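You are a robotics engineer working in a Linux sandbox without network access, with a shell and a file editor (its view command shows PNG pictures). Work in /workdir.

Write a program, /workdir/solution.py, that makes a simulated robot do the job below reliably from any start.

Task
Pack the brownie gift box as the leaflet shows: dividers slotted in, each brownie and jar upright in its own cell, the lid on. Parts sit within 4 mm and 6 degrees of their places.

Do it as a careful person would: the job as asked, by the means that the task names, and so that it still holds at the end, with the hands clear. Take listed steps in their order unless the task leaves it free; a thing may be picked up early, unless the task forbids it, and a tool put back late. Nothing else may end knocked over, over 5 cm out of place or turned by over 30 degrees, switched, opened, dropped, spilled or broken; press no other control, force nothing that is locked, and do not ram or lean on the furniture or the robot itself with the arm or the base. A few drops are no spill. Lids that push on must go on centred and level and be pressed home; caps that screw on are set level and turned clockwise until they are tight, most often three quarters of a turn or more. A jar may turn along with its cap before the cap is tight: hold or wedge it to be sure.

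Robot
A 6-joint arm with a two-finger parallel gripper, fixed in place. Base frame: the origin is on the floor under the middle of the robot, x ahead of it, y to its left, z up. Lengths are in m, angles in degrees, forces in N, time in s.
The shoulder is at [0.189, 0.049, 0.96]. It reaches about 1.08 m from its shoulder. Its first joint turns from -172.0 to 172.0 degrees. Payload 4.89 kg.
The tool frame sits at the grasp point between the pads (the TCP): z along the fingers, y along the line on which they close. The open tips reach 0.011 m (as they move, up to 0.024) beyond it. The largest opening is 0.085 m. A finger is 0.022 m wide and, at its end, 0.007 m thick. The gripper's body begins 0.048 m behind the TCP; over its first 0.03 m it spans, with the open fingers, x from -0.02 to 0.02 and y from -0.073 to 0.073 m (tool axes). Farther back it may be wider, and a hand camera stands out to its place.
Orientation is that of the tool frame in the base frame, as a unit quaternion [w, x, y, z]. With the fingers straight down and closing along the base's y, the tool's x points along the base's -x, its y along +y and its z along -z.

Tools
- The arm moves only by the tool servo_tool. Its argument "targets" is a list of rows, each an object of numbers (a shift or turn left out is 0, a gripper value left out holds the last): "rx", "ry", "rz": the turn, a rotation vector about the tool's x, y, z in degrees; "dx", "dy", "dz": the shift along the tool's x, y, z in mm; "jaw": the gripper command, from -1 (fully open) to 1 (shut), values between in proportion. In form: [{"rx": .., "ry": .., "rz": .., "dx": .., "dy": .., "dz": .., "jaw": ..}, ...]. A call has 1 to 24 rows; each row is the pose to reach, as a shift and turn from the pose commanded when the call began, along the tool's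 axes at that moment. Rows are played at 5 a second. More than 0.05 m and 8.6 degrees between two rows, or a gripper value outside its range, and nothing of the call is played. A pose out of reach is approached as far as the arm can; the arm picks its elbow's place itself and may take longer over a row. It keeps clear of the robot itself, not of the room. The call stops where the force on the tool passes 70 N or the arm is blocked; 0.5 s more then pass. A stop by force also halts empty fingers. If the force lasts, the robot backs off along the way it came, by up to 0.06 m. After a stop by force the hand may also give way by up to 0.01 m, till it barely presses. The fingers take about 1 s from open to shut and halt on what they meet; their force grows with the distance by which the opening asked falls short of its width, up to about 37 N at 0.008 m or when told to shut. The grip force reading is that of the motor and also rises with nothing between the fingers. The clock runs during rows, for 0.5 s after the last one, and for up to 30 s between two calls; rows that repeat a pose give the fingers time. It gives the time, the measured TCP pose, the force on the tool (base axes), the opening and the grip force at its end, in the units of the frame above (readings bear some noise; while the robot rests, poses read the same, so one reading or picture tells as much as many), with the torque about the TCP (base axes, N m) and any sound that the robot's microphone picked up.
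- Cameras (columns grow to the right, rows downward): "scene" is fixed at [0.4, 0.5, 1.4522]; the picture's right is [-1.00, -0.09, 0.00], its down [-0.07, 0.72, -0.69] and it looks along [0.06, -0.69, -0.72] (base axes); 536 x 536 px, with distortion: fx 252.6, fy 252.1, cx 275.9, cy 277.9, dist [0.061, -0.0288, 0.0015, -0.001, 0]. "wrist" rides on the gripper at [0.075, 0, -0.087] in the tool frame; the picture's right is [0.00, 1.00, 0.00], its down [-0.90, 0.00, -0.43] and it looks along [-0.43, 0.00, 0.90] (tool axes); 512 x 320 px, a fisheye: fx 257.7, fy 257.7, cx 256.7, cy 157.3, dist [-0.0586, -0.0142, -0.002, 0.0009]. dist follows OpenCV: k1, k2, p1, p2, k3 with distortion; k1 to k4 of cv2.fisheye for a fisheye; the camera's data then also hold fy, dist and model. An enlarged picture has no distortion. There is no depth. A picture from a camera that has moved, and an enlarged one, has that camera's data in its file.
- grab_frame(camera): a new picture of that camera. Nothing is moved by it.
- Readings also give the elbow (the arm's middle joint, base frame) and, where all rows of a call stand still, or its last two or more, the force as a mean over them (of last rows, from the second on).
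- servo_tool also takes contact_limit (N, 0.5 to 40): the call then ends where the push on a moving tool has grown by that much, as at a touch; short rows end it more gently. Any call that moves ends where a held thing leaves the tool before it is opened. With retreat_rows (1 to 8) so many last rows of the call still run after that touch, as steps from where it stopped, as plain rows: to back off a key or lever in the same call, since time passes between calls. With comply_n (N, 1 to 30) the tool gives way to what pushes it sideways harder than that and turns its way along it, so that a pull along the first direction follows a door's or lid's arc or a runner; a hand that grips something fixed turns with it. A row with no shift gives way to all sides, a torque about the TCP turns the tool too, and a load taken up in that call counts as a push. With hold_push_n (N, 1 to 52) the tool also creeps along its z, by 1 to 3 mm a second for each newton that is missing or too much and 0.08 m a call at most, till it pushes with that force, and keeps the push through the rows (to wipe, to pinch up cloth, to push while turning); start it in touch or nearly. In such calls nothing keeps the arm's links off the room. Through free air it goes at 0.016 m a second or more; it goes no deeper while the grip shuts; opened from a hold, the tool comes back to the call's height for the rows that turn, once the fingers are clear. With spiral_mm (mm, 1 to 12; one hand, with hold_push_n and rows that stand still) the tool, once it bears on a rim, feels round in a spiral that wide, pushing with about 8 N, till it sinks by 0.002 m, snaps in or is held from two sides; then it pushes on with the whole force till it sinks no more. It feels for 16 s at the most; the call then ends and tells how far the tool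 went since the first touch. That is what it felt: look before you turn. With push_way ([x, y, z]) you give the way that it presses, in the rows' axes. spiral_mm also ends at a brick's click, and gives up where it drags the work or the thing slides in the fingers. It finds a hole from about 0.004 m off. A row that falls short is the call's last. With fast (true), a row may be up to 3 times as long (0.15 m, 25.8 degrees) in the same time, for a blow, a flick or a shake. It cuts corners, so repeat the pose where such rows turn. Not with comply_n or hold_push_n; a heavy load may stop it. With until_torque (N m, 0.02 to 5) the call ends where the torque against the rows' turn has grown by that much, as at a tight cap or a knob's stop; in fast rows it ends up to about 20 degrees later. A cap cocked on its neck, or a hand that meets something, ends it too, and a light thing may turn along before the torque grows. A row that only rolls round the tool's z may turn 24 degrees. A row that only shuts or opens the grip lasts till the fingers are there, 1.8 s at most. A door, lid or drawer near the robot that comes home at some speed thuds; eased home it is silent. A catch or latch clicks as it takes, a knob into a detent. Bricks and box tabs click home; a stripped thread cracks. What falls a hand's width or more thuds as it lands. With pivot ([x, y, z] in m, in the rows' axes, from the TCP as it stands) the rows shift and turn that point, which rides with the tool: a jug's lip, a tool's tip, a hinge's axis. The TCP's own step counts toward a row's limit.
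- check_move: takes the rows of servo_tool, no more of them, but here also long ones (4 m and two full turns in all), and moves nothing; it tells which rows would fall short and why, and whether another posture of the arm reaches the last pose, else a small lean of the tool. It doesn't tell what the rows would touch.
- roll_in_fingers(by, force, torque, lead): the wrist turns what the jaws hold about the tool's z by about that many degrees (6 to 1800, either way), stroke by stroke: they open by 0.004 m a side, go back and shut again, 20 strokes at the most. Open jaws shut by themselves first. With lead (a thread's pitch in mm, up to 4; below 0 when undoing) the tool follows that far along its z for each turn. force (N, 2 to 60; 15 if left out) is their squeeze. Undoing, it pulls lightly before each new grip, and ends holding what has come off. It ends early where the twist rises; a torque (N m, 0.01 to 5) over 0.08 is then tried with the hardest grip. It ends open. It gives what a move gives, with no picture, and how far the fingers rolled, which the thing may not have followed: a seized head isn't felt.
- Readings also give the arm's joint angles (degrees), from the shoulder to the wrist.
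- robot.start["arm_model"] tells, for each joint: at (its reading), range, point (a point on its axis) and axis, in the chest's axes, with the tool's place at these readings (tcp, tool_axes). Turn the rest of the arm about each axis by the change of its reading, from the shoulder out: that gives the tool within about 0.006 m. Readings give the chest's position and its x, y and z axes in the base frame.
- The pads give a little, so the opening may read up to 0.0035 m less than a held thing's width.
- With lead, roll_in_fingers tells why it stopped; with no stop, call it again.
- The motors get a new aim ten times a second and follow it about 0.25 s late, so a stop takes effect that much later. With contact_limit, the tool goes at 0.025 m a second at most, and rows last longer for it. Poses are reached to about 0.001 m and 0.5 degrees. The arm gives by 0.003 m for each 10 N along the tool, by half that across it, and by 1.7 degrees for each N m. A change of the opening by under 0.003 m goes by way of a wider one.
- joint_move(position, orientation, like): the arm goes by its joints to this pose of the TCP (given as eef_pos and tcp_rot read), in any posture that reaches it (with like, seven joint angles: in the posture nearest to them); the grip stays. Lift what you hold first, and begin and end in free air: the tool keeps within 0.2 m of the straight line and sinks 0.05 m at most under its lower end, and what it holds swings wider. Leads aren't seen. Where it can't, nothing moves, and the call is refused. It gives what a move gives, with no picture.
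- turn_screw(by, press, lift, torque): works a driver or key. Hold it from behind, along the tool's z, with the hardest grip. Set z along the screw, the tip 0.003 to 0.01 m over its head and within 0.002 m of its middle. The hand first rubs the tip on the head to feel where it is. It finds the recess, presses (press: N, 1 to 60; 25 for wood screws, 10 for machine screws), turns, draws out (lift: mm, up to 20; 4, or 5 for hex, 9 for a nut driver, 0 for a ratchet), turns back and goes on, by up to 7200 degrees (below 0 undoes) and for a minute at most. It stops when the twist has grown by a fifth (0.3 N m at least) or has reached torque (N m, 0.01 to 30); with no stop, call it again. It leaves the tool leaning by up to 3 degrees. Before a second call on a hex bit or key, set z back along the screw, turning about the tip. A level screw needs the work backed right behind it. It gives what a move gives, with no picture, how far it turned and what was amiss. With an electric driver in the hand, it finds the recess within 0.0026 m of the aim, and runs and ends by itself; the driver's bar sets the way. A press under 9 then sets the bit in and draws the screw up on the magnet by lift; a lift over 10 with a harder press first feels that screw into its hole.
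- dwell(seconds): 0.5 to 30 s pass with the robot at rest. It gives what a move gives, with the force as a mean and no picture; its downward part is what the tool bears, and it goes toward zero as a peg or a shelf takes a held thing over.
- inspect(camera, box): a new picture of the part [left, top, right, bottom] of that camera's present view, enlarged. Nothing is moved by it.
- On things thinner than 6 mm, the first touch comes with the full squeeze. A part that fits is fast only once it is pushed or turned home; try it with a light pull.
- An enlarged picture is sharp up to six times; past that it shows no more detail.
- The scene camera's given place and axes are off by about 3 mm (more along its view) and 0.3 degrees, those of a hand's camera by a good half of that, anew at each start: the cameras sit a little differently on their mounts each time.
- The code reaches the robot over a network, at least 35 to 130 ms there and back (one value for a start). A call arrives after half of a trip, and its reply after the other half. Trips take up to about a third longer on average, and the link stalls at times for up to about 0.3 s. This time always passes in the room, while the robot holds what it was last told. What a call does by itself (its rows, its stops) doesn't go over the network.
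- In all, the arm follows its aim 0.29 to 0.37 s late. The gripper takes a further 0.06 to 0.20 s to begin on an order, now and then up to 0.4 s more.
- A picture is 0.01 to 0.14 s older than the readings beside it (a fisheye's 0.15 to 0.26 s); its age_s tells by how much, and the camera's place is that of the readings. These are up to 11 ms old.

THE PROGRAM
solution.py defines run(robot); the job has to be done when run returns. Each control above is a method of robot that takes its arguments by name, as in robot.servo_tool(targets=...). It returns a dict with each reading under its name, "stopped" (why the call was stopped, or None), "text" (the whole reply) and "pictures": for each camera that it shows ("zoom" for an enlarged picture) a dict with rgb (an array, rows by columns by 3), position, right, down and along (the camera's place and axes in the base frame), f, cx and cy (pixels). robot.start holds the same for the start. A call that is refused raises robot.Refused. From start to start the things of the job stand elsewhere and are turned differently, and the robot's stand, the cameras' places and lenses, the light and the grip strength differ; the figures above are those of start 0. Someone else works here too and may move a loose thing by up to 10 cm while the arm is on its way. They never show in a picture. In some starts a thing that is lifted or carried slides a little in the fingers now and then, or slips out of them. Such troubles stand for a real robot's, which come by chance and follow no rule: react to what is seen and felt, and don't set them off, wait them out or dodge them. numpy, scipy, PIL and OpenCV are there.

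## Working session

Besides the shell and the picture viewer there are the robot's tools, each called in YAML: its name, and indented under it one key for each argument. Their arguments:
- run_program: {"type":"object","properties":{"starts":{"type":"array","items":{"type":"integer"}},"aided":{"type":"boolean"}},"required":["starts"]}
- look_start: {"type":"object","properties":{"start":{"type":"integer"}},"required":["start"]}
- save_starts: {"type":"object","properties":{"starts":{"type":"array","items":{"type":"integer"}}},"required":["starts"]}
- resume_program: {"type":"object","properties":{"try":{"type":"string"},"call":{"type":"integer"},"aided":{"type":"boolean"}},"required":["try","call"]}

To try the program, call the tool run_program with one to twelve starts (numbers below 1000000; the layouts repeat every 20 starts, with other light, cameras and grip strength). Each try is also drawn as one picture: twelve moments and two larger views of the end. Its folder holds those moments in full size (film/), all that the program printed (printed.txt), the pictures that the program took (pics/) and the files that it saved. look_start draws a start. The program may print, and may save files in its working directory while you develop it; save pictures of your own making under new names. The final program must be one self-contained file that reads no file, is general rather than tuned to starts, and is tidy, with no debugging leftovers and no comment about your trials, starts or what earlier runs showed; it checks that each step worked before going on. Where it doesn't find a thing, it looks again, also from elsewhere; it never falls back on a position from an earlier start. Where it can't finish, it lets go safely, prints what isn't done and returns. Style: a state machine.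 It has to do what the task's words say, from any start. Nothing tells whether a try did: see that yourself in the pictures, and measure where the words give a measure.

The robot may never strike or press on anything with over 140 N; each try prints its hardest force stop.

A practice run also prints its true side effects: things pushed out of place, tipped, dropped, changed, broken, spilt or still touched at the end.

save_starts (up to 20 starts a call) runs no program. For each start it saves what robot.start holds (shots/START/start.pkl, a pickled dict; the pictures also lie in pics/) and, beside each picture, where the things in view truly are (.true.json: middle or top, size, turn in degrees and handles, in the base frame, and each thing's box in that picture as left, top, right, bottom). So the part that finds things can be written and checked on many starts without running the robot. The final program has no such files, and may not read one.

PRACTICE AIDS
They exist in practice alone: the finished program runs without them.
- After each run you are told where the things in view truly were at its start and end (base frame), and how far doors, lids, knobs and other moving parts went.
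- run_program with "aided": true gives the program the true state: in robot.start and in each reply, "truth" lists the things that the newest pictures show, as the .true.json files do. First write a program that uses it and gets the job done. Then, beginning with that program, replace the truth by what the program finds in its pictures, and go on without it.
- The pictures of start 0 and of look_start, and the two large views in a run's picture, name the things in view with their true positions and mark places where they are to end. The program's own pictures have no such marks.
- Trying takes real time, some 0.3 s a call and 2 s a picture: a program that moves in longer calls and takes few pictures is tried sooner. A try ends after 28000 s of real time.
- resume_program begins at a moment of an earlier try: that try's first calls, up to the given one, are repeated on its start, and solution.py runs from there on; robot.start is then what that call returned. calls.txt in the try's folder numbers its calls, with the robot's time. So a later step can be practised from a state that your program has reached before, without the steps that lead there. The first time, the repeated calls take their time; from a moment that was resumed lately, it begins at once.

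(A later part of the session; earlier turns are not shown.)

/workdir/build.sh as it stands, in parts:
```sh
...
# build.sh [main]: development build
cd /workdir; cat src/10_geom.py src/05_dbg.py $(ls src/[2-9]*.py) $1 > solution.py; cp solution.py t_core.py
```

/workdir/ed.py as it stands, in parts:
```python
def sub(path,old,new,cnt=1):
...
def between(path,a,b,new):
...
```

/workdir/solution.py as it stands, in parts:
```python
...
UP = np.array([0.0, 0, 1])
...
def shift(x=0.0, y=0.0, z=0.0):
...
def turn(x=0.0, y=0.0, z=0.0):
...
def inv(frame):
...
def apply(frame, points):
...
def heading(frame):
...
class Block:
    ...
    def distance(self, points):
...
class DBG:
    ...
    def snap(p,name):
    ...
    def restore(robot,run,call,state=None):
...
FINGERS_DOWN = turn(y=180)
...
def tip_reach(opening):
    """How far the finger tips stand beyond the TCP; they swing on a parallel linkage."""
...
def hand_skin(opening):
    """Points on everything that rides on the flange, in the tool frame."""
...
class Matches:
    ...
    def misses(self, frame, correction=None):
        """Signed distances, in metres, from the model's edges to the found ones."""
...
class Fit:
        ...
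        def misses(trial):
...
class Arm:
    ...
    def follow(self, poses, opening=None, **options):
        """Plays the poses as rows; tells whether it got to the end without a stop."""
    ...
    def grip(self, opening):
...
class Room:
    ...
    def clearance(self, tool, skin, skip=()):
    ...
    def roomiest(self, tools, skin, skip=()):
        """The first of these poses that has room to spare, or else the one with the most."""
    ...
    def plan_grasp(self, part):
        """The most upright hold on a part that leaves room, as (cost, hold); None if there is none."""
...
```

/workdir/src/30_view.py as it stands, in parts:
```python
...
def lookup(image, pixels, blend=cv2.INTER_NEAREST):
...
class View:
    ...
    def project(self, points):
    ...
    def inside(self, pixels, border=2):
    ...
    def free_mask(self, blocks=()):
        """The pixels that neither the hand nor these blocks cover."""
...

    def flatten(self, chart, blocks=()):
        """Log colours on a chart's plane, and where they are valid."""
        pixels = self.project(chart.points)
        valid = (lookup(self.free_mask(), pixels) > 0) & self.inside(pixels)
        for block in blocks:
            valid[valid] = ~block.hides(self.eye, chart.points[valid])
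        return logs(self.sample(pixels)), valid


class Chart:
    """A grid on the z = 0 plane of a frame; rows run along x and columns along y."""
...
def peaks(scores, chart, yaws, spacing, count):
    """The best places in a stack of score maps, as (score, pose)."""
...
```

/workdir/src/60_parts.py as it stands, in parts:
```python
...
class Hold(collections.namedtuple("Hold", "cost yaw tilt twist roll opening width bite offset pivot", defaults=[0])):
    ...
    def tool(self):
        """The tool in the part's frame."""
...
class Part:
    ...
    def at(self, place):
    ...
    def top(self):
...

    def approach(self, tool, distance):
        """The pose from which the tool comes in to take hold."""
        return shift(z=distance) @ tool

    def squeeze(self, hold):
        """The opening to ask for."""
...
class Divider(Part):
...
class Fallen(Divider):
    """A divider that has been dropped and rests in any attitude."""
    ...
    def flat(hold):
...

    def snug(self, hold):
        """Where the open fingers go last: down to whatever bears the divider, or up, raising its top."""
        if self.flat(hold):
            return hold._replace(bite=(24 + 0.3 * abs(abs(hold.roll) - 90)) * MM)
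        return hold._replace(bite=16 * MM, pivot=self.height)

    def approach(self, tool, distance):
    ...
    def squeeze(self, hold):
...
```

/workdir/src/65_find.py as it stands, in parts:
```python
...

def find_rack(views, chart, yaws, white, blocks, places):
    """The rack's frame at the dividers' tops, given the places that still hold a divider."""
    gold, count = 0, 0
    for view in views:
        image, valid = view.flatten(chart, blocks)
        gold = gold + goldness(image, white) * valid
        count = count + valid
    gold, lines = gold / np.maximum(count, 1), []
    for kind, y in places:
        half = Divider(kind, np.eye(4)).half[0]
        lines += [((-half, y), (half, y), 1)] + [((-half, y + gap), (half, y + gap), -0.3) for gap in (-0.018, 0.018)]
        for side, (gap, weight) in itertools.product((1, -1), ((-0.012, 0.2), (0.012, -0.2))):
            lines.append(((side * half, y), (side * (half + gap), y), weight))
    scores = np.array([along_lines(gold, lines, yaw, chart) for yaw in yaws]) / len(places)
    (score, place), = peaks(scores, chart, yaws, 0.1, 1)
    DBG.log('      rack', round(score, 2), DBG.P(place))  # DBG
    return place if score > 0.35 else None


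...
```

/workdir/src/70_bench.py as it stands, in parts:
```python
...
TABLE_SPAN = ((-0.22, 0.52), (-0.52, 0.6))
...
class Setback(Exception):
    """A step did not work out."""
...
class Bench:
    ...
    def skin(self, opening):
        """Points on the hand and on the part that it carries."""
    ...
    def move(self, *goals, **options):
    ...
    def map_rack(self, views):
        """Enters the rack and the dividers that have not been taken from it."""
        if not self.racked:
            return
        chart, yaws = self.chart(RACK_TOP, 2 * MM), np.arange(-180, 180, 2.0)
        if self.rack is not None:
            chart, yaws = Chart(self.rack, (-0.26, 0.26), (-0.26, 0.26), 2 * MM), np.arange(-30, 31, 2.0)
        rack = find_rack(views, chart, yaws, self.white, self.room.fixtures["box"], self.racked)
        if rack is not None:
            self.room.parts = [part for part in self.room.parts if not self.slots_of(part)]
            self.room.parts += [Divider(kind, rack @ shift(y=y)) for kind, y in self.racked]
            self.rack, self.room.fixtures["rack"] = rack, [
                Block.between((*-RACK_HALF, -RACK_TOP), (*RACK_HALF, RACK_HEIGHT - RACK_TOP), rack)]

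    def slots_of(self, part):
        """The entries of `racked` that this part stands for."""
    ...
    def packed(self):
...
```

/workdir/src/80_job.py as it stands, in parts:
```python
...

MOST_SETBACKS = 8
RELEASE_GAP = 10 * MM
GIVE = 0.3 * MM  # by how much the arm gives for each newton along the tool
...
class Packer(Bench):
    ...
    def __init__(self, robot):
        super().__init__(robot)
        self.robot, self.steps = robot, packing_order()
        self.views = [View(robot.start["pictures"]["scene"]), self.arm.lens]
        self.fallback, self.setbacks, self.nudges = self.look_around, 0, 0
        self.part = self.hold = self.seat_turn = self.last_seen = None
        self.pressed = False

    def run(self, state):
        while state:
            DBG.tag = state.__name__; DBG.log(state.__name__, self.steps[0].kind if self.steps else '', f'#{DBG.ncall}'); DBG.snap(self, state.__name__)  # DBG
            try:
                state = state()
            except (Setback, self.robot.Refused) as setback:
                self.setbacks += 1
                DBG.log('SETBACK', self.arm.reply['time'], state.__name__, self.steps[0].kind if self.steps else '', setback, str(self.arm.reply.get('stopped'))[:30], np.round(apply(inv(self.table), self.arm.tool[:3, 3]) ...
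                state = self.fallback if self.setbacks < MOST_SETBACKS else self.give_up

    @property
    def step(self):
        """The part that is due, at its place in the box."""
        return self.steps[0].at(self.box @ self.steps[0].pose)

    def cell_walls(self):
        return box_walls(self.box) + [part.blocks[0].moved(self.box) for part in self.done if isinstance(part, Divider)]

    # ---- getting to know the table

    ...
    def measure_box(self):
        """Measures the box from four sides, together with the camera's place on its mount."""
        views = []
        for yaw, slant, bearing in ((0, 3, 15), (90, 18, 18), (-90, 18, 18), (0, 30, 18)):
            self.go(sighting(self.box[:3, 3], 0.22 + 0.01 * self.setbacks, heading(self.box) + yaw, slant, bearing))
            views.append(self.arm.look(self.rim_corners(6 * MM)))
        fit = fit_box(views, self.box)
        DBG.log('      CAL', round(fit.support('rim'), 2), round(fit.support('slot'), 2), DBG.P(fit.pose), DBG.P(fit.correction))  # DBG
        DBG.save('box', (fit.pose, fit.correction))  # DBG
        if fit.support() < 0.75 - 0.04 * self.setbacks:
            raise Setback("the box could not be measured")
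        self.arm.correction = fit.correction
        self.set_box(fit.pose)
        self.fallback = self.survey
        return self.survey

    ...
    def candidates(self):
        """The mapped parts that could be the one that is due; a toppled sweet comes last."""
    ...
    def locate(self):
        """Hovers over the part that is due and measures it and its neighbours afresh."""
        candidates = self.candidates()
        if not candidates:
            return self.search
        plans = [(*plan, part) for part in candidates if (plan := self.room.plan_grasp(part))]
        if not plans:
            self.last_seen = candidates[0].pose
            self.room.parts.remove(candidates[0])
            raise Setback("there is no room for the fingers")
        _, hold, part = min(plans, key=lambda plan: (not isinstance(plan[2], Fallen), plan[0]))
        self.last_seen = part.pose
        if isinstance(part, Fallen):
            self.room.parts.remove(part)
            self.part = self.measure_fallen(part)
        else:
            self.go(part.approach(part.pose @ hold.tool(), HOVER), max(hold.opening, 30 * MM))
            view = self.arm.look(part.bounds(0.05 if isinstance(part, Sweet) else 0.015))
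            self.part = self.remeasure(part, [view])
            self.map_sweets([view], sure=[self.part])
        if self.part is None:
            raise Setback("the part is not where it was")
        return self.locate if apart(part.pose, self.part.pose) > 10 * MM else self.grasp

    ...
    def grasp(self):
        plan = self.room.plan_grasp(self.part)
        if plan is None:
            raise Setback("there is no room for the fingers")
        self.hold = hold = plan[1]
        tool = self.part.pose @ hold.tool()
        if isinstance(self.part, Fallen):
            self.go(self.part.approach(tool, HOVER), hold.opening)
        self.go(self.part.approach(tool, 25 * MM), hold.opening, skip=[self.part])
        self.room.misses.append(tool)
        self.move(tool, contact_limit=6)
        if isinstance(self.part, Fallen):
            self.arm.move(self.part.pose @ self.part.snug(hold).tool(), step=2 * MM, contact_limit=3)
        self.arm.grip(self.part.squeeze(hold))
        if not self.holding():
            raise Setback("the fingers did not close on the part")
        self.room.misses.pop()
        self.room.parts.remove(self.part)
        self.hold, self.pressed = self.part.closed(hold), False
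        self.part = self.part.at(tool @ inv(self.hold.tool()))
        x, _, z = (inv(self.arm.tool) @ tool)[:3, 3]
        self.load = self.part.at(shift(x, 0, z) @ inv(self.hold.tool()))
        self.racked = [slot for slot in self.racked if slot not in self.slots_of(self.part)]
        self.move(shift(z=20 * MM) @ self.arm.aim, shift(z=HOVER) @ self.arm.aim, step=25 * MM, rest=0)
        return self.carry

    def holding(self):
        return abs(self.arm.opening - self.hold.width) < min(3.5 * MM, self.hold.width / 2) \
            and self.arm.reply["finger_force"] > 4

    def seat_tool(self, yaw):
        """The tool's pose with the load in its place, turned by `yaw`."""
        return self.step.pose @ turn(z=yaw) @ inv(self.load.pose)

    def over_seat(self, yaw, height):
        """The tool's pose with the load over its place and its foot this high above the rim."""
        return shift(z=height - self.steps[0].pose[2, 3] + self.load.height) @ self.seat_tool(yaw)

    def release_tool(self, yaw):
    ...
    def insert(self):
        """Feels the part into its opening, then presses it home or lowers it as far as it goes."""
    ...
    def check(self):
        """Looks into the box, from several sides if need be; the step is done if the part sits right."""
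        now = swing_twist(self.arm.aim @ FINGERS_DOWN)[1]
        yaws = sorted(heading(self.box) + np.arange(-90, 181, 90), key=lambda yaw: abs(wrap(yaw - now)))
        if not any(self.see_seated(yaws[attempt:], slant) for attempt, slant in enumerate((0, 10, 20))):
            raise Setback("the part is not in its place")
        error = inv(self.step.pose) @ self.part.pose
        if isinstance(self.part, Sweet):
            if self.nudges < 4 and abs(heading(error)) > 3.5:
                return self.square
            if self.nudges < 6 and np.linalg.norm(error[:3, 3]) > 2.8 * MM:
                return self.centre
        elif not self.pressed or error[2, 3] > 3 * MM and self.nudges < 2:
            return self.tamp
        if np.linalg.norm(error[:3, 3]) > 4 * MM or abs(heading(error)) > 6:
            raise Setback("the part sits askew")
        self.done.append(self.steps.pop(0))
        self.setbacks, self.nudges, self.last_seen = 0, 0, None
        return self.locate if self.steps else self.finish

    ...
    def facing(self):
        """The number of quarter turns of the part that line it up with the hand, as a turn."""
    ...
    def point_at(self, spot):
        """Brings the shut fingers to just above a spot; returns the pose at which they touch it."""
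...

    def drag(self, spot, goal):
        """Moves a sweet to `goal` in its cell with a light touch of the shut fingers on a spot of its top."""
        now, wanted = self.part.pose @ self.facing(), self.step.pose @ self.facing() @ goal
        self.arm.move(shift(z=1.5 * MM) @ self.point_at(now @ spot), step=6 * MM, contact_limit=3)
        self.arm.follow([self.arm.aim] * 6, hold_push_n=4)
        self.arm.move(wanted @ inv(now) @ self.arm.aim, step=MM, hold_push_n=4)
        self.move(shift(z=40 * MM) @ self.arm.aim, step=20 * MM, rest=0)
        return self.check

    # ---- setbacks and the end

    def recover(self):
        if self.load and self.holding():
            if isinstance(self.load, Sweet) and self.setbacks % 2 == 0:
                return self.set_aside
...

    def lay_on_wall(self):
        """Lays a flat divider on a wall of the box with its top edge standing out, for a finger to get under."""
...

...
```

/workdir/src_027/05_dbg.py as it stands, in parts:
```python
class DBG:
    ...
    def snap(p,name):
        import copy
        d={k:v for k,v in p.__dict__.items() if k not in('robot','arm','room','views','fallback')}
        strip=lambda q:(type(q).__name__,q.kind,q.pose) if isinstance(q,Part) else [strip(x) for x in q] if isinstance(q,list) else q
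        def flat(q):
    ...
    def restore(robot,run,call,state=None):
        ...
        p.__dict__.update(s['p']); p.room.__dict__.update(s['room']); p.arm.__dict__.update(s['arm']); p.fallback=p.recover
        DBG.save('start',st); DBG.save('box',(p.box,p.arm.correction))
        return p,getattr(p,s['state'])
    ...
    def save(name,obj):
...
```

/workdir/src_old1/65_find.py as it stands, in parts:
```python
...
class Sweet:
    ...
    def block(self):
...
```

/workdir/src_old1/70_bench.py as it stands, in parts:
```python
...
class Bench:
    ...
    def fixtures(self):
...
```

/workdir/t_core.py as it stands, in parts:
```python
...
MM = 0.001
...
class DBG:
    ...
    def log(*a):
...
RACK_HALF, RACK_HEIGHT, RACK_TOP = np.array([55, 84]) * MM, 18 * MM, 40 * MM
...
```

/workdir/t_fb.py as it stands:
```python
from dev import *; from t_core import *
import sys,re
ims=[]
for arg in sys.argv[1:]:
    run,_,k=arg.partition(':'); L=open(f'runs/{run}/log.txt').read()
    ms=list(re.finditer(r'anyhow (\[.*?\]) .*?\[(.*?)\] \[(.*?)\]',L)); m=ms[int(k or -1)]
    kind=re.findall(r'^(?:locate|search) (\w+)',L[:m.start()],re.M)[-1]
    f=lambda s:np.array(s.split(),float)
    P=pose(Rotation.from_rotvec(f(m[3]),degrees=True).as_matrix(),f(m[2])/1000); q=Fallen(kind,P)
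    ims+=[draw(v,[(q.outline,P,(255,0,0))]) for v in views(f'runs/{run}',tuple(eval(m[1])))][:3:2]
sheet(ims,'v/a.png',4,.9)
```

View /workdir/v/a.png

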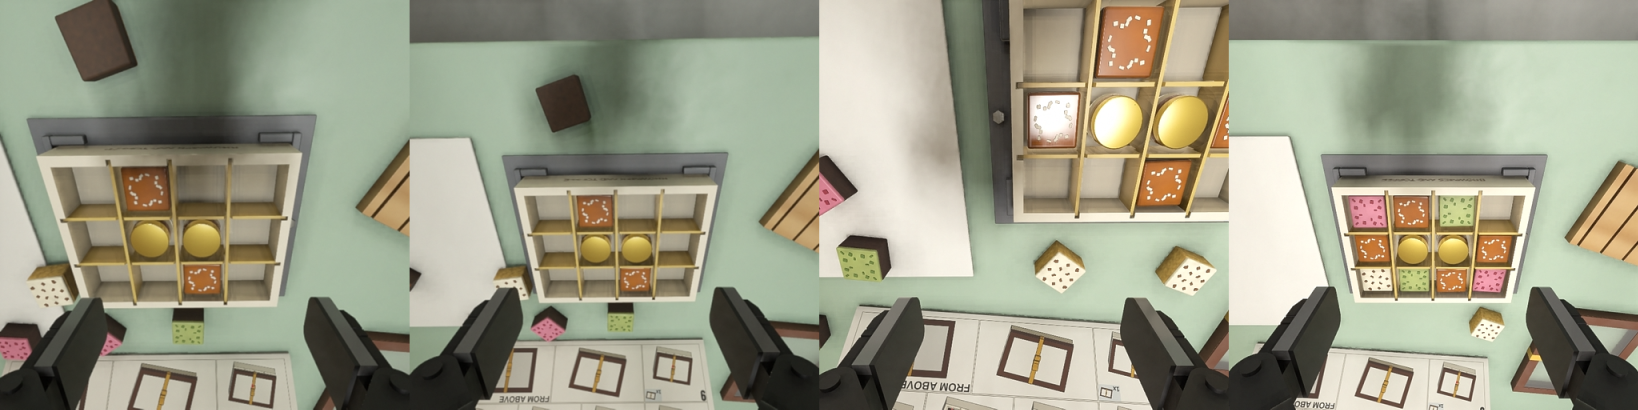

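```bash
cd /workdir; cp -r src src_030; python - <<'E'
from ed import *
# rack: covers and preference for staying put
sub('src/30_view.py','''    def flatten(self, chart, blocks=()):
        """Log colours on a chart's plane, and where they are valid."""
        pixels = self.project(chart.points)
        valid = (lookup(self.free_mask(), pixels) > 0) & self.inside(pixels)''','''    def flatten(self, chart, blocks=(), covers=()):
        """Log colours on a chart's plane, and where they are neither behind `blocks` nor those of `covers`."""
        pixels = self.project(chart.points)
        valid = (lookup(self.free_mask(covers), pixels) > 0) & self.inside(pixels)''')
sub('src/65_find.py','''def find_rack(views, chart, yaws, white, blocks, places):
    """The rack's frame at the dividers' tops, given the places that still hold a divider."""
    gold, count = 0, 0
    for view in views:
        image, valid = view.flatten(chart, blocks)''','''def find_rack(views, chart, yaws, white, covers, places, doubt):
    """The rack's frame at the dividers' tops, given the places that still hold a divider."""
    gold, count = 0, 0
    for view in views:
        image, valid = view.flatten(chart, covers=covers)''')
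sub('src/65_find.py',"peaks(scores, chart, yaws, 0.1, 1)\n    DBG.log('      rack'","peaks(scores - doubt, chart, yaws, 0.1, 1)\n    DBG.log('      rack'")
between('src/70_bench.py','        chart, yaws = self.chart(RACK_TOP','        if rack is not None:\n            self.room.parts = [','''        chart, yaws, doubt = self.chart(RACK_TOP, 2 * MM), np.arange(-180, 180, 2.0), 0
        if self.rack is not None:
            chart, yaws = Chart(self.rack, (-0.26, 0.26), (-0.26, 0.26), 2 * MM), np.arange(-30, 31, 2.0)
            doubt = np.interp(np.linalg.norm(chart.local, axis=-1), (0.005, 0.02, 0.11, 0.12), (0, 0.2, 0.2, 2))
        others = [block for part in self.room.parts if not self.slots_of(part) for block in part.blocks]
        rack = find_rack(views, chart, yaws, self.white, self.room.fixtures["box"] + others, self.racked, doubt)
''')
E
sed -n '/def map_rack/,/def slots_of/p' src/70_bench.py; cat ed.py
```

```text
    def map_rack(self, views):
        """Enters the rack and the dividers that have not been taken from it."""
        if not self.racked:
            return
        chart, yaws = self.chart(RACK_TOP, 2 * MM), np.arange(-180, 180, 2.0)
        if self.rack is not None:
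            chart, yaws = Chart(self.rack, (-0.26, 0.26), (-0.26, 0.26), 2 * MM), np.arange(-30, 31, 2.0)
        rack = find_rack(views, chart, yaws, self.white, self.room.fixtures["box"], self.racked)
        if rack is not None:
            self.room.parts = [part for part in self.room.parts if not self.slots_of(part)]
            self.room.parts += [Divider(kind, rack @ shift(y=y)) for kind, y in self.racked]
            self.rack, self.room.fixtures["rack"] = rack, [
                Block.between((*-RACK_HALF, -RACK_TOP), (*RACK_HALF, RACK_HEIGHT - RACK_TOP), rack)]

    def slots_of(self, part):
def sub(path,old,new,cnt=1):
    path='/workdir/src/'+path
    s=open(path).read(); assert s.count(old)>=1,(path,old[:60]); open(path,'w').write(s.replace(old,new,cnt))
def between(path,a,b,new):
    path='/workdir/src/'+path
    s=open(path).read(); i=s.index(a); j=s.index(b,i) if b else len(s); open(path,'w').write(s[:i]+new+s[j:])Traceback (most recent call last):
  File "<stdin>", line 3, in <module>
  File "/workdir/ed.py", line 3, in sub
    s=open(path).read(); assert s.count(old)>=1,(path,old[:60]); open(path,'w').write(s.replace(old,new,cnt))
      ~~~~^^^^^^
FileNotFoundError: [Errno 2] No such file or directory: '/workdir/src/src/30_view.py'
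```

```bash
cd /workdir; python - <<'E'
from ed import *
sub('30_view.py','''    def flatten(self, chart, blocks=()):
        """Log colours on a chart's plane, and where they are valid."""
        pixels = self.project(chart.points)
        valid = (lookup(self.free_mask(), pixels) > 0) & self.inside(pixels)''','''    def flatten(self, chart, blocks=(), covers=()):
        """Log colours on a chart's plane, and where they are valid: not behind `blocks`, not on `covers`."""
        pixels = self.project(chart.points)
        valid = (lookup(self.free_mask(covers), pixels) > 0) & self.inside(pixels)''')
sub('65_find.py','''def find_rack(views, chart, yaws, white, blocks, places):
    """The rack's frame at the dividers' tops, given the places that still hold a divider."""
    gold, count = 0, 0
    for view in views:
        image, valid = view.flatten(chart, blocks)''','''def find_rack(views, chart, yaws, white, blocks, covers, places, doubt):
    """The rack's frame at the dividers' tops, given the places that still hold a divider."""
    gold, count = 0, 0
    for view in views:
        image, valid = view.flatten(chart, blocks, covers)''')
sub('65_find.py',"peaks(scores, chart, yaws, 0.1, 1)\n    DBG.log('      rack'","peaks(scores - doubt, chart, yaws, 0.1, 1)\n    DBG.log('      rack'")
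between('70_bench.py','        chart, yaws = self.chart(RACK_TOP','        if rack is not None:\n            self.room.parts = [','''        chart, yaws, doubt = self.chart(RACK_TOP, 2 * MM), np.arange(-180, 180, 2.0), 0
        if self.rack is not None:
            chart, yaws = Chart(self.rack, (-0.26, 0.26), (-0.26, 0.26), 2 * MM), np.arange(-30, 31, 2.0)
            doubt = np.interp(np.linalg.norm(chart.local, axis=-1), (0.005, 0.02, 0.11, 0.12), (0, 0.2, 0.2, 2))
        others = [block for part in (*self.room.parts, *self.packed()) if not self.slots_of(part) for block in part.blocks]
        rack = find_rack(views, chart, yaws, self.white, self.room.fixtures["box"], others, self.racked, doubt)
''')
sub('80_job.py','MOST_SETBACKS = 8\n','MOST_SETBACKS, MOST_STATES = 12, 200  # for one step\n')
sub('80_job.py','self.fallback, self.setbacks, self.nudges = self.look_around, 0, 0','self.fallback, self.setbacks, self.states, self.nudges = self.look_around, 0, 0, 0')
between('80_job.py','    def run(self, state):','    @property\n    def step','''    def run(self, state):
        while state:
            self.states += 1
            if self.setbacks >= MOST_SETBACKS or self.states > MOST_STATES:
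                state = self.give_up
            DBG.tag = state.__name__; DBG.log(state.__name__, self.steps[0].kind if self.steps else '', f'#{DBG.ncall}'); DBG.snap(self, state.__name__)  # DBG
            try:
                state = state()
            except (Setback, self.robot.Refused) as setback:
                DBG.log('SETBACK', self.arm.reply['time'], state.__name__, self.steps[0].kind if self.steps else '', setback, str(self.arm.reply.get('stopped'))[:30], np.round(apply(inv(self.table), self.arm.tool[:3, 3]) * 1000) if self.box is not None else '')  # DBG
                self.setbacks += 1
                state = self.fallback

''')
sub('80_job.py','0.75 - 0.04 * self.setbacks','0.75 - 0.03 * self.setbacks')
sub('80_job.py','''        self.setbacks, self.nudges, self.last_seen = 0, 0, None
''','''        self.setbacks, self.states, self.nudges, self.last_seen, self.room.misses = 0, 0, 0, None, []
''')
sub('80_job.py','''        if not plans:
            self.last_seen = candidates[0].pose
            self.room.parts.remove(candidates[0])
            raise Setback("there is no room for the fingers")
''','''        if not plans:
            self.part, self.last_seen = candidates[0], candidates[0].pose
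            self.room.parts.remove(self.part)
            if isinstance(self.part, Fallen):
                return self.pull_out
            raise Setback("there is no room for the fingers")
''')
between('80_job.py','''        if isinstance(self.part, Fallen):
            self.arm.move(self.part.pose @ self.part.snug''','        self.room.parts.remove(self.part)\n        self.hold, self.pressed','''        if isinstance(self.part, Fallen):
            self.snug_up()
        self.arm.grip(self.part.squeeze(hold))
        if not self.holding():
            raise Setback("the fingers did not close on the part")
''')
sub('80_job.py','''step=25 * MM, rest=0)
        return self.carry

    def holding(self):''','''step=25 * MM, rest=0)
        self.room.misses.pop()
        return self.carry

    def snug_up(self):
        """Lowers the open fingers to whatever bears a flat divider, or raises its top as they close."""
        hold = self.hold
        if Fallen.flat(hold):
            deep = hold._replace(bite=(24 + 0.3 * abs(abs(hold.roll) - 90)) * MM)
            self.arm.move(self.part.pose @ deep.tool(), step=2 * MM, contact_limit=3)
        else:
            raised = hold._replace(bite=16 * MM, pivot=Divider.height)
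            self.arm.move(self.part.pose @ raised.tool(), step=4 * MM, opening=0.0)

    def holding(self):''')
between('60_parts.py','    def snug(self, hold):','    def approach(self, tool, distance):\n        return tool @','')
between('80_job.py','''    def drag(self, spot, goal):''','    # ---- setbacks and the end','''    def drag(self, spot, goal):
        """Moves a sweet to `goal` in its cell by a spot of its top."""
        now, wanted = self.part.pose @ self.facing(), self.step.pose @ self.facing() @ goal
        self.stroke(now @ spot, wanted @ inv(now), MM)
        return self.check

    def stroke(self, spot, move, step):
        """Touches a spot lightly with the shut fingers and draws it along."""
        self.arm.move(shift(z=1.5 * MM) @ self.point_at(spot), step=6 * MM, contact_limit=3)
        self.arm.follow([self.arm.aim] * 6, hold_push_n=4)
        self.arm.move(move @ self.arm.aim, step=step, hold_push_n=4)
        self.move(shift(z=40 * MM) @ self.arm.aim, step=20 * MM, rest=0)

''')
sub('80_job.py','''    def lay_on_wall(self):''','''    def pull_out(self):
        """Draws a dropped divider that the fingers cannot get around into the open."""
        part, blocks = self.part, self.room.blocks(skip=["table"])
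        tips, points = shift(z=tip_reach(0)) @ FINGERS_DOWN, part.blocks[0].skin(0.01)
        touches = [shift(*apply(part.pose, -depth * MM * UP)) @ turn(z=heading(part.pose) + yaw) @ tips
                   for depth in (17, 8, 27) for yaw in (90, -90)]
        touch = self.room.roomiest(touches, hand_skin(0), ["table"])

        def gaps(way):
            return np.array([block.distance(points + way).min() for block in blocks]
                            + [self.room.clearance(shift(*way) @ touch, hand_skin(0), ["table"])])

        least = gaps(np.zeros(3)).clip(max=4 * MM) - 2 * MM
        for reach, angle in itertools.product((0.04, 0.07, 0.1), range(0, 360, 45)):
            way = apply(turn(z=heading(part.pose) + angle), (reach, 0, 0))
            on_table = apply(inv(self.table), points.mean(0) + way)[0] > TABLE_SPAN[0][0] + 0.04
            if on_table and all((gaps(share * way) > least).all() for share in np.linspace(0.1, 1, 10)) \\
                    and self.room.plan_grasp(part.at(shift(*0.7 * way) @ part.pose)):
                DBG.log('      pull', reach, angle)  # DBG
                self.stroke(touch @ inv(tips), shift(*way), 4 * MM)
                self.room.parts.insert(0, part.at(shift(*way) @ part.pose))
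                return self.locate
        raise Setback("there is no room for the fingers")

    def lay_on_wall(self):''')
E
cat > /tmp/m.py <<'E'


def run(robot):
    p,state = DBG.restore(robot,'030_start90',184,'grasp')
    p.__dict__.setdefault('states',0)
    while state.__name__ not in('level','search'):
        DBG.log(state.__name__)
        try: state=state()
        except Setback as e: DBG.log('SETBACK',e); break
E
./build.sh /tmp/m.py; python -m pyflakes solution.py; grep -n "^grasp" runs/030_start12/log.txt | head -12; grep -n "^locate\|^search" runs/030_start68/log.txt | tail -16 | head -4;  grep -n "^locate\|^search" runs/030_start47/log.txt | tail -18 | head -5
```

```text
68:grasp long #45
158:grasp long #109
191:grasp long #137
224:grasp long #169
271:grasp long #202
363:grasp long #266
449:grasp long #332
546:grasp long #397
637:grasp long #461
670:grasp long #489
702:grasp long #520
749:grasp long #563
591:locate short #410
645:locate short #452
650:search short #453
717:locate short #503
447:locate short #330
468:search short #344
547:locate short #392
583:locate short #415
594:search short #421
python3.13: No module named pyflakes
```

resume_program:
  try: "030_start90"
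  call: 184
  aided: true

```text
start 90: the program crashed; ended at 263 s after 9 calls; force stops 0; side effects: gb long0 is still touched; picture: runs/031_start90/film.png
truly, at the start (base frame, m): long gold divider middle [0.502, 0.288, 0.762], turned -14.0 degrees; long gold divider middle [0.493, 0.254, 0.762], turned -14.0 degrees; short gold divider middle [0.484, 0.219, 0.762], turned -14.0 degrees; short gold divider middle [0.475, 0.184, 0.762], turned -14.0 degrees; short gold divider middle [0.466, 0.149, 0.762], turned -14.0 degrees; toffee sauce jar middle [0.423, -0.075, 0.757], turned -71.0 degrees; toffee sauce jar middle [0.401, -0.237, 0.757], turned 17.0 degrees; toffee brownie middle [0.53, -0.348, 0.761], turned -173.0 degrees; toffee brownie middle [0.719, -0.408, 0.761], turned 174.0 degrees; toffee brownie middle [0.401, -0.349, 0.755], turned 79.0 degrees; toffee brownie middle [0.477, -0.453, 0.758], turned 146.0 degrees; pistachio brownie middle [0.565, -0.194, 0.761], turned 37.0 degrees; pistachio brownie middle [0.432, -0.15, 0.757], turned -151.0 degrees; raspberry brownie middle [0.601, -0.364, 0.761], turned 4.0 degrees; raspberry brownie middle [0.495, -0.25, 0.761], turned 74.0 degrees; blondie middle [0.624, -0.457, 0.755], turned 101.0 degrees
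truly, at the end (base frame, m): long gold divider middle [0.562, -0.135, 0.802], turned 0.0 degrees; long gold divider middle [0.492, 0.251, 0.762], turned -14.0 degrees; short gold divider middle [0.483, 0.216, 0.762], turned -14.0 degrees; short gold divider middle [0.474, 0.181, 0.762], turned -14.0 degrees; short gold divider middle [0.465, 0.147, 0.762], turned -14.0 degrees; toffee sauce jar middle [0.423, -0.075, 0.757], turned -71.0 degrees; toffee sauce jar middle [0.401, -0.237, 0.757], turned 17.0 degrees; toffee brownie middle [0.53, -0.348, 0.761], turned -173.0 degrees; toffee brownie middle [0.719, -0.408, 0.761], turned 174.0 degrees; toffee brownie middle [0.401, -0.349, 0.755], turned 79.0 degrees; pistachio brownie middle [0.565, -0.194, 0.761], turned 37.0 degrees; pistachio brownie middle [0.432, -0.15, 0.757], turned -151.0 degrees; raspberry brownie middle [0.601, -0.364, 0.761], turned 4.0 degrees; raspberry brownie middle [0.495, -0.25, 0.761], turned 74.0 degrees; blondie middle [0.724, -0.095, 0.755], turned -36.0 degrees; brown box lid middle [0.759, 0.253, 0.759], turned -18.0 degrees
Traceback (most recent call last):
  File "solution.py", line 2212, in run
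    try: state=state()
               ~~~~~^^
  File "solution.py", line 1891, in grasp
    self.room.parts.remove(self.part)
    ~~~~~~~~~~~~~~~~~~~~~~^^^^^^^^^^^
ValueError: list.remove(x): x not in list
```

```bash
cd /workdir; python - <<'E'
from ed import *
sub('05_dbg.py',"        DBG.save('start',st); DBG.save('box'","        p.room.parts=[p.part if p.part is not None and type(q) is type(p.part) and np.allclose(q.pose,p.part.pose) else q for q in p.room.parts]\n        DBG.save('start',st); DBG.save('box'")
E
cat > mk.sh <<'E'
#!/bin/bash
# mk.sh "stop,states" run:call:state ... : build a resuming program that picks its moment by the tool's place
stop=$1; shift
cat > /tmp/m.py <<EOF


def run(robot):
    cases=[c.split(':') for c in "$*".split()]
    run_,call,name=min(cases,key=lambda c:np.linalg.norm(DBG.restore(None,c[0],int(c[1]),c[2])[0].arm.aim[:3,3]-robot.start['eef_pos']))
    p,state=DBG.restore(robot,run_,int(call),name)
    for stop in filter(None,"$stop".split(',')):
        if stop=='done':
            n=len(p.done); old=p.locate
            def locate(): return None if len(p.done)>n else old()
            p.locate=locate
        elif stop=='five':
            old=p.locate
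            def locate(): return None if len(p.done)>4 else old()
            p.locate=locate
        else: setattr(p,stop,lambda:None)
    p.run(state)
EOF
./build.sh /tmp/m.py
E
chmod +x mk.sh; ./mk.sh level,search 030_start90:184:grasp 030_start12:109:grasp 030_start12:266:grasp 030_start12:520:grasp; sed -n '158,170p' runs/030_start12/log.txt | cut -c1-150;  sed -n '271,282p' runs/030_start12/log.txt | cut -c1-150; sed -n '702,712p' runs/030_start12/log.txt | cut -c1-150
```

```text
grasp long #109
      plan long 4.7 (12.792, 180.0, 0.0, 0.0, -99.03, 0.045, 0.035, 0.013, 0.024, 0.018)
      route 20 1
    t171.1 n8 [468.9  37.3 881.9] err[0.6 0.1 0.5] F[-0.07, -0.32, -0.33] T[0.01, 0.01, -0.01] w45.3 g0.1    
      route 20 1
    t173.2 n6 [462.5  48.  839.2] err[ 0.4 -0.4  1. ] F[0.22, 0.24, 0.0] T[0.0, -0.01, 0.0] w45.3 g0.1    
    t175.4 n3 [460.   54.8 815. ] err[1.4 0.3 0.7] F[-0.07, 0.1, 0.07] T[0.0, 0.02, -0.01] w45.3 g0.0 {'contact_limit': 6}   
    t177.2 n11 [458.1  55.5 810. ] err[ 1.4 -2.4  8.9] F[0.2, 0.8, 0.8] T[-0.02, -0.04, 0.0] w45.6 g0.4 {'contact_limit': 3}  stopped in row 6: the fo
    t179.0 n3 [458.9  55.6 811.4] err[0.8 0.1 1.4] F[1.27, 0.62, 2.81] T[0.04, -0.1, 0.01] w30.7 g1.9    
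SETBACK 179.0 grasp long the fingers did not close on the part None [-52.  94.  72.]
recover long #117
    t181.2 n3 [458.8  55.6 811.5] err[0.7 0.1 1.5] F[-0.19, -0.02, 0.18] T[-0.01, -0.03, -0.02] w45.3 g0.1    
    t183.3 n7 [457.8  55.2 856. ] err[-0.3 -0.3  0.5] F[-0.2, -0.24, 0.14] T[-0.01, -0.05, -0.01] w45.4 g0.1    
grasp long #202
      plan long 4.1 (0.0, 0.0, 0.0, 0.0, 0.0, 0.016, 0.003, 0.018, 0.025, 0.0)
      route 20 1
    t298.5 n6 [444.5 237.  811. ] err[0.6 0.6 0.1] F[-0.04, 0.12, -0.05] T[0.01, 0.02, -0.02] w16.0 g0.1    
    t300.7 n3 [443.8 236.4 787.1] err[-0.1 -0.   1.2] F[-0.28, 0.06, -0.14] T[0.03, -0.01, 0.01] w16.0 g0.1 {'contact_limit': 6}   
    t302.6 n3 [443.8 236.6 787.2] err[-0.1  0.2  1. ] F[0.26, 0.41, 0.03] T[0.02, 0.0, 0.04] w2.8 g28.9    
    t304.4 n5 [444.5 237.4 855.4] err[ 0.6  1.  -0.8] F[0.2, -0.3, -0.3] T[-0.01, -0.02, -0.01] w2.8 g28.4    
carry long #208
    t307.4 n11 [515.5  42.5 854.2] err[ 1.2 -0.   0.3] F[-1.1, -0.3, 0.8] T[0.01, -0.01, 0.05] w2.8 g29.0    
    t308.8 n3 [515.5  42.6 854.2] err[1.2 0.1 0.3] F[0.11, -0.05, -0.26] T[-0.03, -0.02, 0.02] w7.8 g0.1    
STAGED 1 0.8
SETBACK 308.8 carry long staged drop None [  4.  83. 115.]
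grasp long #520
      plan long 5.2 (5.2, 180.0, 0.0, 0.0, -52.0, 0.032, 0.003, 0.02, 0.025, 0.015)
      route 20 1
    t723.4 n15 [ 483.5 -196.9  857.4] err[-0.2  0.9  0.5] F[0.09, 0.1, 0.02] T[0.02, 0.0, 0.03] w32.1 g0.0    
      route 20 1
    t724.9 n3 [ 483.1 -169.9  820.4] err[-0.6  0.2 -1.1] F[0.35, -0.23, -0.76] T[0.02, -0.02, -0.01] w32.1 g0.1    
    t727.0 n3 [ 483.5 -154.2  802.3] err[-0.1  0.5  0.5] F[0.17, 0.12, -0.23] T[-0.01, -0.03, 0.0] w32.1 g0.0 {'contact_limit': 6}   
    t730.6 n14 [ 483.5 -150.5  822.1] err[-0.1 -0.9  1.2] F[0.3, -0.05, 0.05] T[-0.01, -0.04, -0.02] w32.4 g0.0 {'contact_limit': 3}   
    t732.6 n3 [ 483.5 -150.5  822.1] err[-0.1 -0.8  1. ] F[0.19, -0.17, -0.09] T[0.01, 0.0, 0.0] w0.0 g25.2    
SETBACK 732.6 grasp long the fingers did not close on the part None [ -25. -110.   83.]
recover long #529
```

resume_program:
  try: "030_start12"
  call: 109
  aided: true

```text
start 12: the program crashed; ended at 167 s after 0 calls; force stops 0; side effects: none; picture: runs/032_start12/film.png
truly, at the start (base frame, m): long gold divider middle [0.464, 0.275, 0.762], turned 7.0 degrees; long gold divider middle [0.468, 0.24, 0.762], turned 7.0 degrees; short gold divider middle [0.473, 0.204, 0.762], turned 7.0 degrees; short gold divider middle [0.477, 0.168, 0.762], turned 7.0 degrees; short gold divider middle [0.481, 0.132, 0.762], turned 7.0 degrees; toffee sauce jar middle [0.494, -0.363, 0.763], turned 1.0 degrees; toffee sauce jar middle [0.356, -0.007, 0.757], turned -62.0 degrees; toffee brownie middle [0.358, -0.473, 0.755], turned 100.0 degrees; toffee brownie middle [0.637, -0.248, 0.761], turned 65.0 degrees; toffee brownie middle [0.724, -0.453, 0.755], turned -54.0 degrees; toffee brownie middle [0.493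, -0.299, 0.761], turned 77.0 degrees; pistachio brownie middle [0.673, 0.011, 0.755], turned -119.0 degrees; pistachio brownie middle [0.539, -0.192, 0.761], turned -24.0 degrees; raspberry brownie middle [0.336, -0.214, 0.755], turned -120.0 degrees; raspberry brownie middle [0.63, -0.46, 0.755], turned 85.0 degrees; blondie middle [0.673, -0.066, 0.755], turned -126.0 degrees
truly, at the end (base frame, m): long gold divider middle [0.466, 0.041, 0.781], turned -60.0 degrees; long gold divider middle [0.469, 0.239, 0.762], turned 6.0 degrees; short gold divider middle [0.473, 0.203, 0.762], turned 6.0 degrees; short gold divider middle [0.476, 0.167, 0.762], turned 6.0 degrees; short gold divider middle [0.48, 0.131, 0.762], turned 6.0 degrees; toffee sauce jar middle [0.494, -0.363, 0.763], turned 1.0 degrees; toffee sauce jar middle [0.356, -0.007, 0.757], turned -62.0 degrees; toffee brownie middle [0.358, -0.473, 0.755], turned 100.0 degrees; toffee brownie middle [0.637, -0.248, 0.761], turned 65.0 degrees; toffee brownie middle [0.724, -0.453, 0.755], turned -54.0 degrees; toffee brownie middle [0.493, -0.299, 0.761], turned 77.0 degrees; pistachio brownie middle [0.673, 0.011, 0.755], turned -119.0 degrees; pistachio brownie middle [0.539, -0.192, 0.761], turned -24.0 degrees; raspberry brownie middle [0.336, -0.214, 0.755], turned -120.0 degrees; raspberry brownie middle [0.63, -0.46, 0.755], turned 85.0 degrees; blondie middle [0.673, -0.066, 0.755], turned -126.0 degrees
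Traceback (most recent call last):
  File "solution.py", line 2222, in run
    p.run(state)
    ~~~~~^^^^^^^
  File "solution.py", line 1752, in run
    DBG.tag = state.__name__; DBG.log(state.__name__, self.steps[0].kind if self.steps else '', f'#{DBG.ncall}'); DBG.snap(self, state.__name__)  # DBG
                                                                                                                  ~~~~~~~~^^^^^^^^^^^^^^^^^^^^^^
  File "solution.py", line 160, in snap
    with open('states.pkl','ab') as f: DBG._p.dump(flat(dict(call=DBG.ncall,state=name,p=d,room=dict(parts=p.room.parts,fixtures=p.room.fixtures,hub=p.room.hub),arm=dict(correction=a.correction,offsets=a.offsets,aim=a.aim,jaw=a.jaw,landings=a.landings))),f)
                                       ~~~~~~~~~~~^^^^^^^^^^^^^^^^^^^^^^^^^^^^^^^^^^^^^^^^^^^^^^^^^^^^^^^^^^^^^^^^^^^^^^^^^^^^^^^^^^^^^^^^^^^^^^^^^^^^^^^^^^^^^^^^^^^^^^^^^^^^^^^^^^^^^^^^^^^^^^^^^^^^^^^^^^^^^^^^^^^^^^^^^^^^^^^^^^^^^^^^^^^^^^^^^^^^^^^^^^^^^^^
AttributeError: Can't get local object 'run.<locals>.<lambda>'
```

resume_program:
  try: "030_start12"
  call: 520
  aided: true

```text
start 12: the program crashed; ended at 717 s after 0 calls; force stops 0; side effects: none; picture: runs/033_start12/film.png
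truly, at the start (base frame, m): long gold divider middle [0.464, 0.275, 0.762], turned 7.0 degrees; long gold divider middle [0.468, 0.24, 0.762], turned 7.0 degrees; short gold divider middle [0.473, 0.204, 0.762], turned 7.0 degrees; short gold divider middle [0.477, 0.168, 0.762], turned 7.0 degrees; short gold divider middle [0.481, 0.132, 0.762], turned 7.0 degrees; toffee sauce jar middle [0.494, -0.363, 0.763], turned 1.0 degrees; toffee sauce jar middle [0.356, -0.007, 0.757], turned -62.0 degrees; toffee brownie middle [0.358, -0.473, 0.755], turned 100.0 degrees; toffee brownie middle [0.637, -0.248, 0.761], turned 65.0 degrees; toffee brownie middle [0.724, -0.453, 0.755], turned -54.0 degrees; toffee brownie middle [0.493, -0.299, 0.761], turned 77.0 degrees; pistachio brownie middle [0.673, 0.011, 0.755], turned -119.0 degrees; pistachio brownie middle [0.539, -0.192, 0.761], turned -24.0 degrees; raspberry brownie middle [0.336, -0.214, 0.755], turned -120.0 degrees; raspberry brownie middle [0.63, -0.46, 0.755], turned 85.0 degrees; blondie middle [0.673, -0.066, 0.755], turned -126.0 degrees
truly, at the end (base frame, m): long gold divider middle [0.486, -0.039, 0.765], turned 90.0 degrees; long gold divider middle [0.508, -0.143, 0.787], turned -1.0 degrees; short gold divider middle [0.473, 0.202, 0.762], turned 6.0 degrees; short gold divider middle [0.476, 0.166, 0.762], turned 6.0 degrees; short gold divider middle [0.48, 0.13, 0.762], turned 6.0 degrees; toffee sauce jar middle [0.494, -0.363, 0.763], turned 1.0 degrees; toffee sauce jar middle [0.356, -0.007, 0.757], turned -62.0 degrees; toffee brownie middle [0.358, -0.473, 0.755], turned 100.0 degrees; toffee brownie middle [0.637, -0.248, 0.761], turned 65.0 degrees; toffee brownie middle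 [0.724, -0.453, 0.755], turned -54.0 degrees; toffee brownie middle [0.493, -0.299, 0.761], turned 77.0 degrees; pistachio brownie middle [0.673, 0.011, 0.755], turned -119.0 degrees; pistachio brownie middle [0.539, -0.192, 0.761], turned -24.0 degrees; raspberry brownie middle [0.336, -0.214, 0.755], turned -120.0 degrees; raspberry brownie middle [0.63, -0.46, 0.755], turned 85.0 degrees; blondie middle [0.673, -0.066, 0.755], turned -126.0 degrees
Traceback (most recent call last):
  File "solution.py", line 2222, in run
    p.run(state)
    ~~~~~^^^^^^^
  File "solution.py", line 1752, in run
    DBG.tag = state.__name__; DBG.log(state.__name__, self.steps[0].kind if self.steps else '', f'#{DBG.ncall}'); DBG.snap(self, state.__name__)  # DBG
                                                                                                                  ~~~~~~~~^^^^^^^^^^^^^^^^^^^^^^
  File "solution.py", line 160, in snap
    with open('states.pkl','ab') as f: DBG._p.dump(flat(dict(call=DBG.ncall,state=name,p=d,room=dict(parts=p.room.parts,fixtures=p.room.fixtures,hub=p.room.hub),arm=dict(correction=a.correction,offsets=a.offsets,aim=a.aim,jaw=a.jaw,landings=a.landings))),f)
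                                       ~~~~~~~~~~~^^^^^^^^^^^^^^^^^^^^^^^^^^^^^^^^^^^^^^^^^^^^^^^^^^^^^^^^^^^^^^^^^^^^^^^^^^^^^^^^^^^^^^^^^^^^^^^^^^^^^^^^^^^^^^^^^^^^^^^^^^^^^^^^^^^^^^^^^^^^^^^^^^^^^^^^^^^^^^^^^^^^^^^^^^^^^^^^^^^^^^^^^^^^^^^^^^^^^^^^^^^^^^^
AttributeError: Can't get local object 'run.<locals>.<lambda>'
```

```bash
cd /workdir; sed -i "s/if k not in('robot','arm','room','views','fallback')}/if k not in('robot','arm','room','views','fallback') and not callable(v)}/" src/05_dbg.py; for l in 363 449 546 637 670; do sed -n "$l,$((l+11))p" runs/030_start12/log.txt | grep -v route | cut -c1-150 | awk '/^recover|^carry/{exit} 1'; done; python t_fb.py 030_start12:1 030_start12:5
```

```text
grasp long #266
      plan long 7.6 (13.583, 180.0, 0.0, 0.0, -80.189, 0.045, 0.034, 0.013, 0.048, 0.018)
    t385.6 n7 [499.   31.5 885. ] err[-0.3  0.1  0.4] F[-0.02, 0.27, -0.21] T[0.01, 0.01, -0.02] w44.6 g0.0    
    t387.7 n6 [494.3  41.7 841.7] err[-0.6 -0.4  0.5] F[0.1, 0.05, -0.19] T[0.02, 0.01, -0.03] w44.6 g0.0    
    t389.9 n3 [492.7  48.1 816.8] err[ 0.2  0.  -0.2] F[0.32, 0.14, -0.19] T[0.03, 0.01, 0.0] w44.6 g0.0 {'contact_limit': 6}   
    t392.1 n11 [491.3  50.  808.7] err[ 0.2 -1.4  5.2] F[-0.7, -1.0, 0.4] T[0.03, -0.03, 0.01] w44.6 g0.0 {'contact_limit': 3}  stopped in row 8: the 
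    t393.8 n3 [492.6  48.6 809.9] err[ 1.3 -1.4  1.2] F[-0.04, -0.16, 3.72] T[0.04, -0.07, -0.01] w33.5 g11.7    
    t395.0 n6 [491.8  49.3 824.5] err[  0.5  -0.7 -54.2] F[0.0, 0.5, 0.6] T[-0.02, 0.0, -0.02] w31.8 g0.1   stopped in row 3: the held thing left the 
SETBACK 395.0 grasp long a move was cut short stopped in row 3: the held thi [-19.  89.  85.]
grasp long #332
      plan long 6.9 (13.583, 180.0, 0.0, 0.0, -83.574, 0.045, 0.035, 0.013, 0.048, 0.018)
    t475.4 n7 [502.4  31.6 884.1] err[ 0.3 -0.5  0.2] F[0.04, -0.02, -0.1] T[-0.05, -0.01, -0.02] w44.8 g0.2    
    t477.5 n6 [497.6  42.9 840. ] err[-0.4 -0.1 -0.5] F[-0.15, -0.06, -0.1] T[0.0, 0.0, -0.02] w44.8 g0.0    
    t479.7 n3 [494.3  49.7 816.6] err[-1.5  0.7  0.3] F[0.01, 0.0, 0.04] T[0.02, -0.02, 0.0] w44.8 g0.0 {'contact_limit': 6}   
    t481.8 n11 [495.3  51.7 809. ] err[ 0.7 -0.5  5.2] F[-0.4, -0.5, 0.7] T[0.04, 0.01, -0.02] w44.8 g0.1 {'contact_limit': 3}  stopped in row 7: the 
    t483.5 n3 [495.8  51.2 810.9] err[ 0.5 -0.5  1.9] F[0.15, -0.44, 4.2] T[0.02, -0.09, -0.02] w33.7 g9.0    
    t484.7 n6 [495.2  52.  824.4] err[ -0.1   0.3 -54.6] F[-0.7, 0.0, 0.1] T[0.02, -0.03, 0.0] w31.0 g0.1   stopped in row 3: the held thing left the 
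SETBACK 484.7 grasp long a move was cut short stopped in row 3: the held thi [-16.  92.  85.]
grasp long #397
      plan long 5.5 (13.583, 180.0, 0.0, 0.0, -88.915, 0.045, 0.035, 0.013, 0.048, 0.018)
    t564.3 n7 [506.   33.7 882.5] err[ 0.6  0.4 -0. ] F[0.07, 0.16, 0.01] T[-0.02, -0.03, 0.02] w44.9 g0.0    
    t566.0 n3 [501.8  46.  839.7] err[0.1 1.6 0.7] F[0.57, 0.27, -0.61] T[0.03, 0.0, -0.01] w44.9 g0.1    
    t568.2 n3 [499.9  51.2 814.5] err[ 0.3  0.7 -0.4] F[-0.21, 0.28, -0.32] T[0.02, 0.0, 0.01] w44.9 g0.0 {'contact_limit': 6}   
    t570.2 n10 [499.4  52.2 808.8] err[ 0.8 -1.1  4.8] F[0.8, -0.1, 0.7] T[0.02, 0.01, 0.03] w44.9 g0.1 {'contact_limit': 3}  stopped in row 7: the fo
    t572.0 n3 [499.6  51.4 810.5] err[ 0.2 -0.8  1.7] F[-0.26, -0.67, 3.7] T[0.02, -0.05, -0.06] w33.9 g10.5    
    t573.1 n5 [499.4  52.2 824.4] err[  0.    0.  -54.4] F[0.2, -0.6, -0.4] T[0.02, -0.01, -0.01] w31.2 g0.1   stopped in row 3: the held thing left t
SETBACK 573.1 grasp long a move was cut short stopped in row 3: the held thi [-12.  92.  85.]
grasp long #461
      plan long 4.5 (13.583, 180.0, 0.0, 0.0, -93.108, 0.045, 0.035, 0.013, 0.048, 0.018)
    t649.1 n7 [508.1  34.8 882.1] err[ 0.9 -0.5  0.4] F[-0.15, -0.14, -0.26] T[0.03, -0.02, 0.01] w44.7 g0.1    
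    t651.2 n6 [504.   44.4 837.5] err[ 0.2 -1.5 -0.6] F[0.36, 0.35, -0.26] T[-0.01, 0.01, 0.03] w44.7 g0.1    
    t653.4 n3 [502.3  50.6 814.8] err[ 0.3 -1.2  0.9] F[0.01, 0.1, 0.13] T[0.0, -0.02, 0.01] w44.7 g0.1 {'contact_limit': 6}   
    t655.4 n11 [501.6  52.6 808.5] err[ 0.5 -2.   6.2] F[-1.0, 0.4, 0.8] T[-0.01, -0.01, -0.02] w44.7 g0.0 {'contact_limit': 3}  stopped in row 7: the
    t657.1 n3 [502.4  52.3 810.3] err[ 0.8 -0.3  1.8] F[1.41, -0.13, 3.42] T[0.01, -0.06, 0.0] w31.3 g1.7    
SETBACK 657.1 grasp long the fingers did not close on the part None [-9. 93. 71.]
grasp long #489
      plan long 10.4 (14.375, 180.0, 0.0, 0.0, -92.629, 0.045, 0.035, 0.013, 0.071, 0.018)
    t682.8 n7 [500.5  56.7 887.7] err[ 0.  -0.5  0.1] F[-0.04, 0.47, -0.03] T[0.01, -0.02, 0.02] w45.0 g0.0    
    t684.9 n6 [497.   68.  843.8] err[-0.1  0.2 -0.2] F[0.09, -0.02, -0.04] T[0.03, -0.01, 0.02] w45.0 g0.1    
    t687.1 n3 [496.5  74.5 819.1] err[ 1.3  0.8 -0.7] F[0.09, 0.0, -0.11] T[0.0, -0.02, 0.05] w45.0 g0.2 {'contact_limit': 6}   
    t689.3 n10 [494.4  76.  810. ] err[ 0.1 -0.4  1.7] F[0.6, -0.1, 0.0] T[-0.03, 0.02, 0.0] w45.0 g0.2 {'contact_limit': 3}  stopped in row 8: the fo
    t691.1 n3 [494.  76. 811.] err[-0.4  0.   1. ] F[-0.43, -0.28, 2.33] T[-0.03, 0.07, 0.02] w35.6 g16.3    
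    t693.1 n6 [493.3  76.6 879.4] err[-1.1  0.6 -0.6] F[0.1, 0.5, 0.0] T[0.0, -0.01, 0.02] w35.6 g16.0    
```

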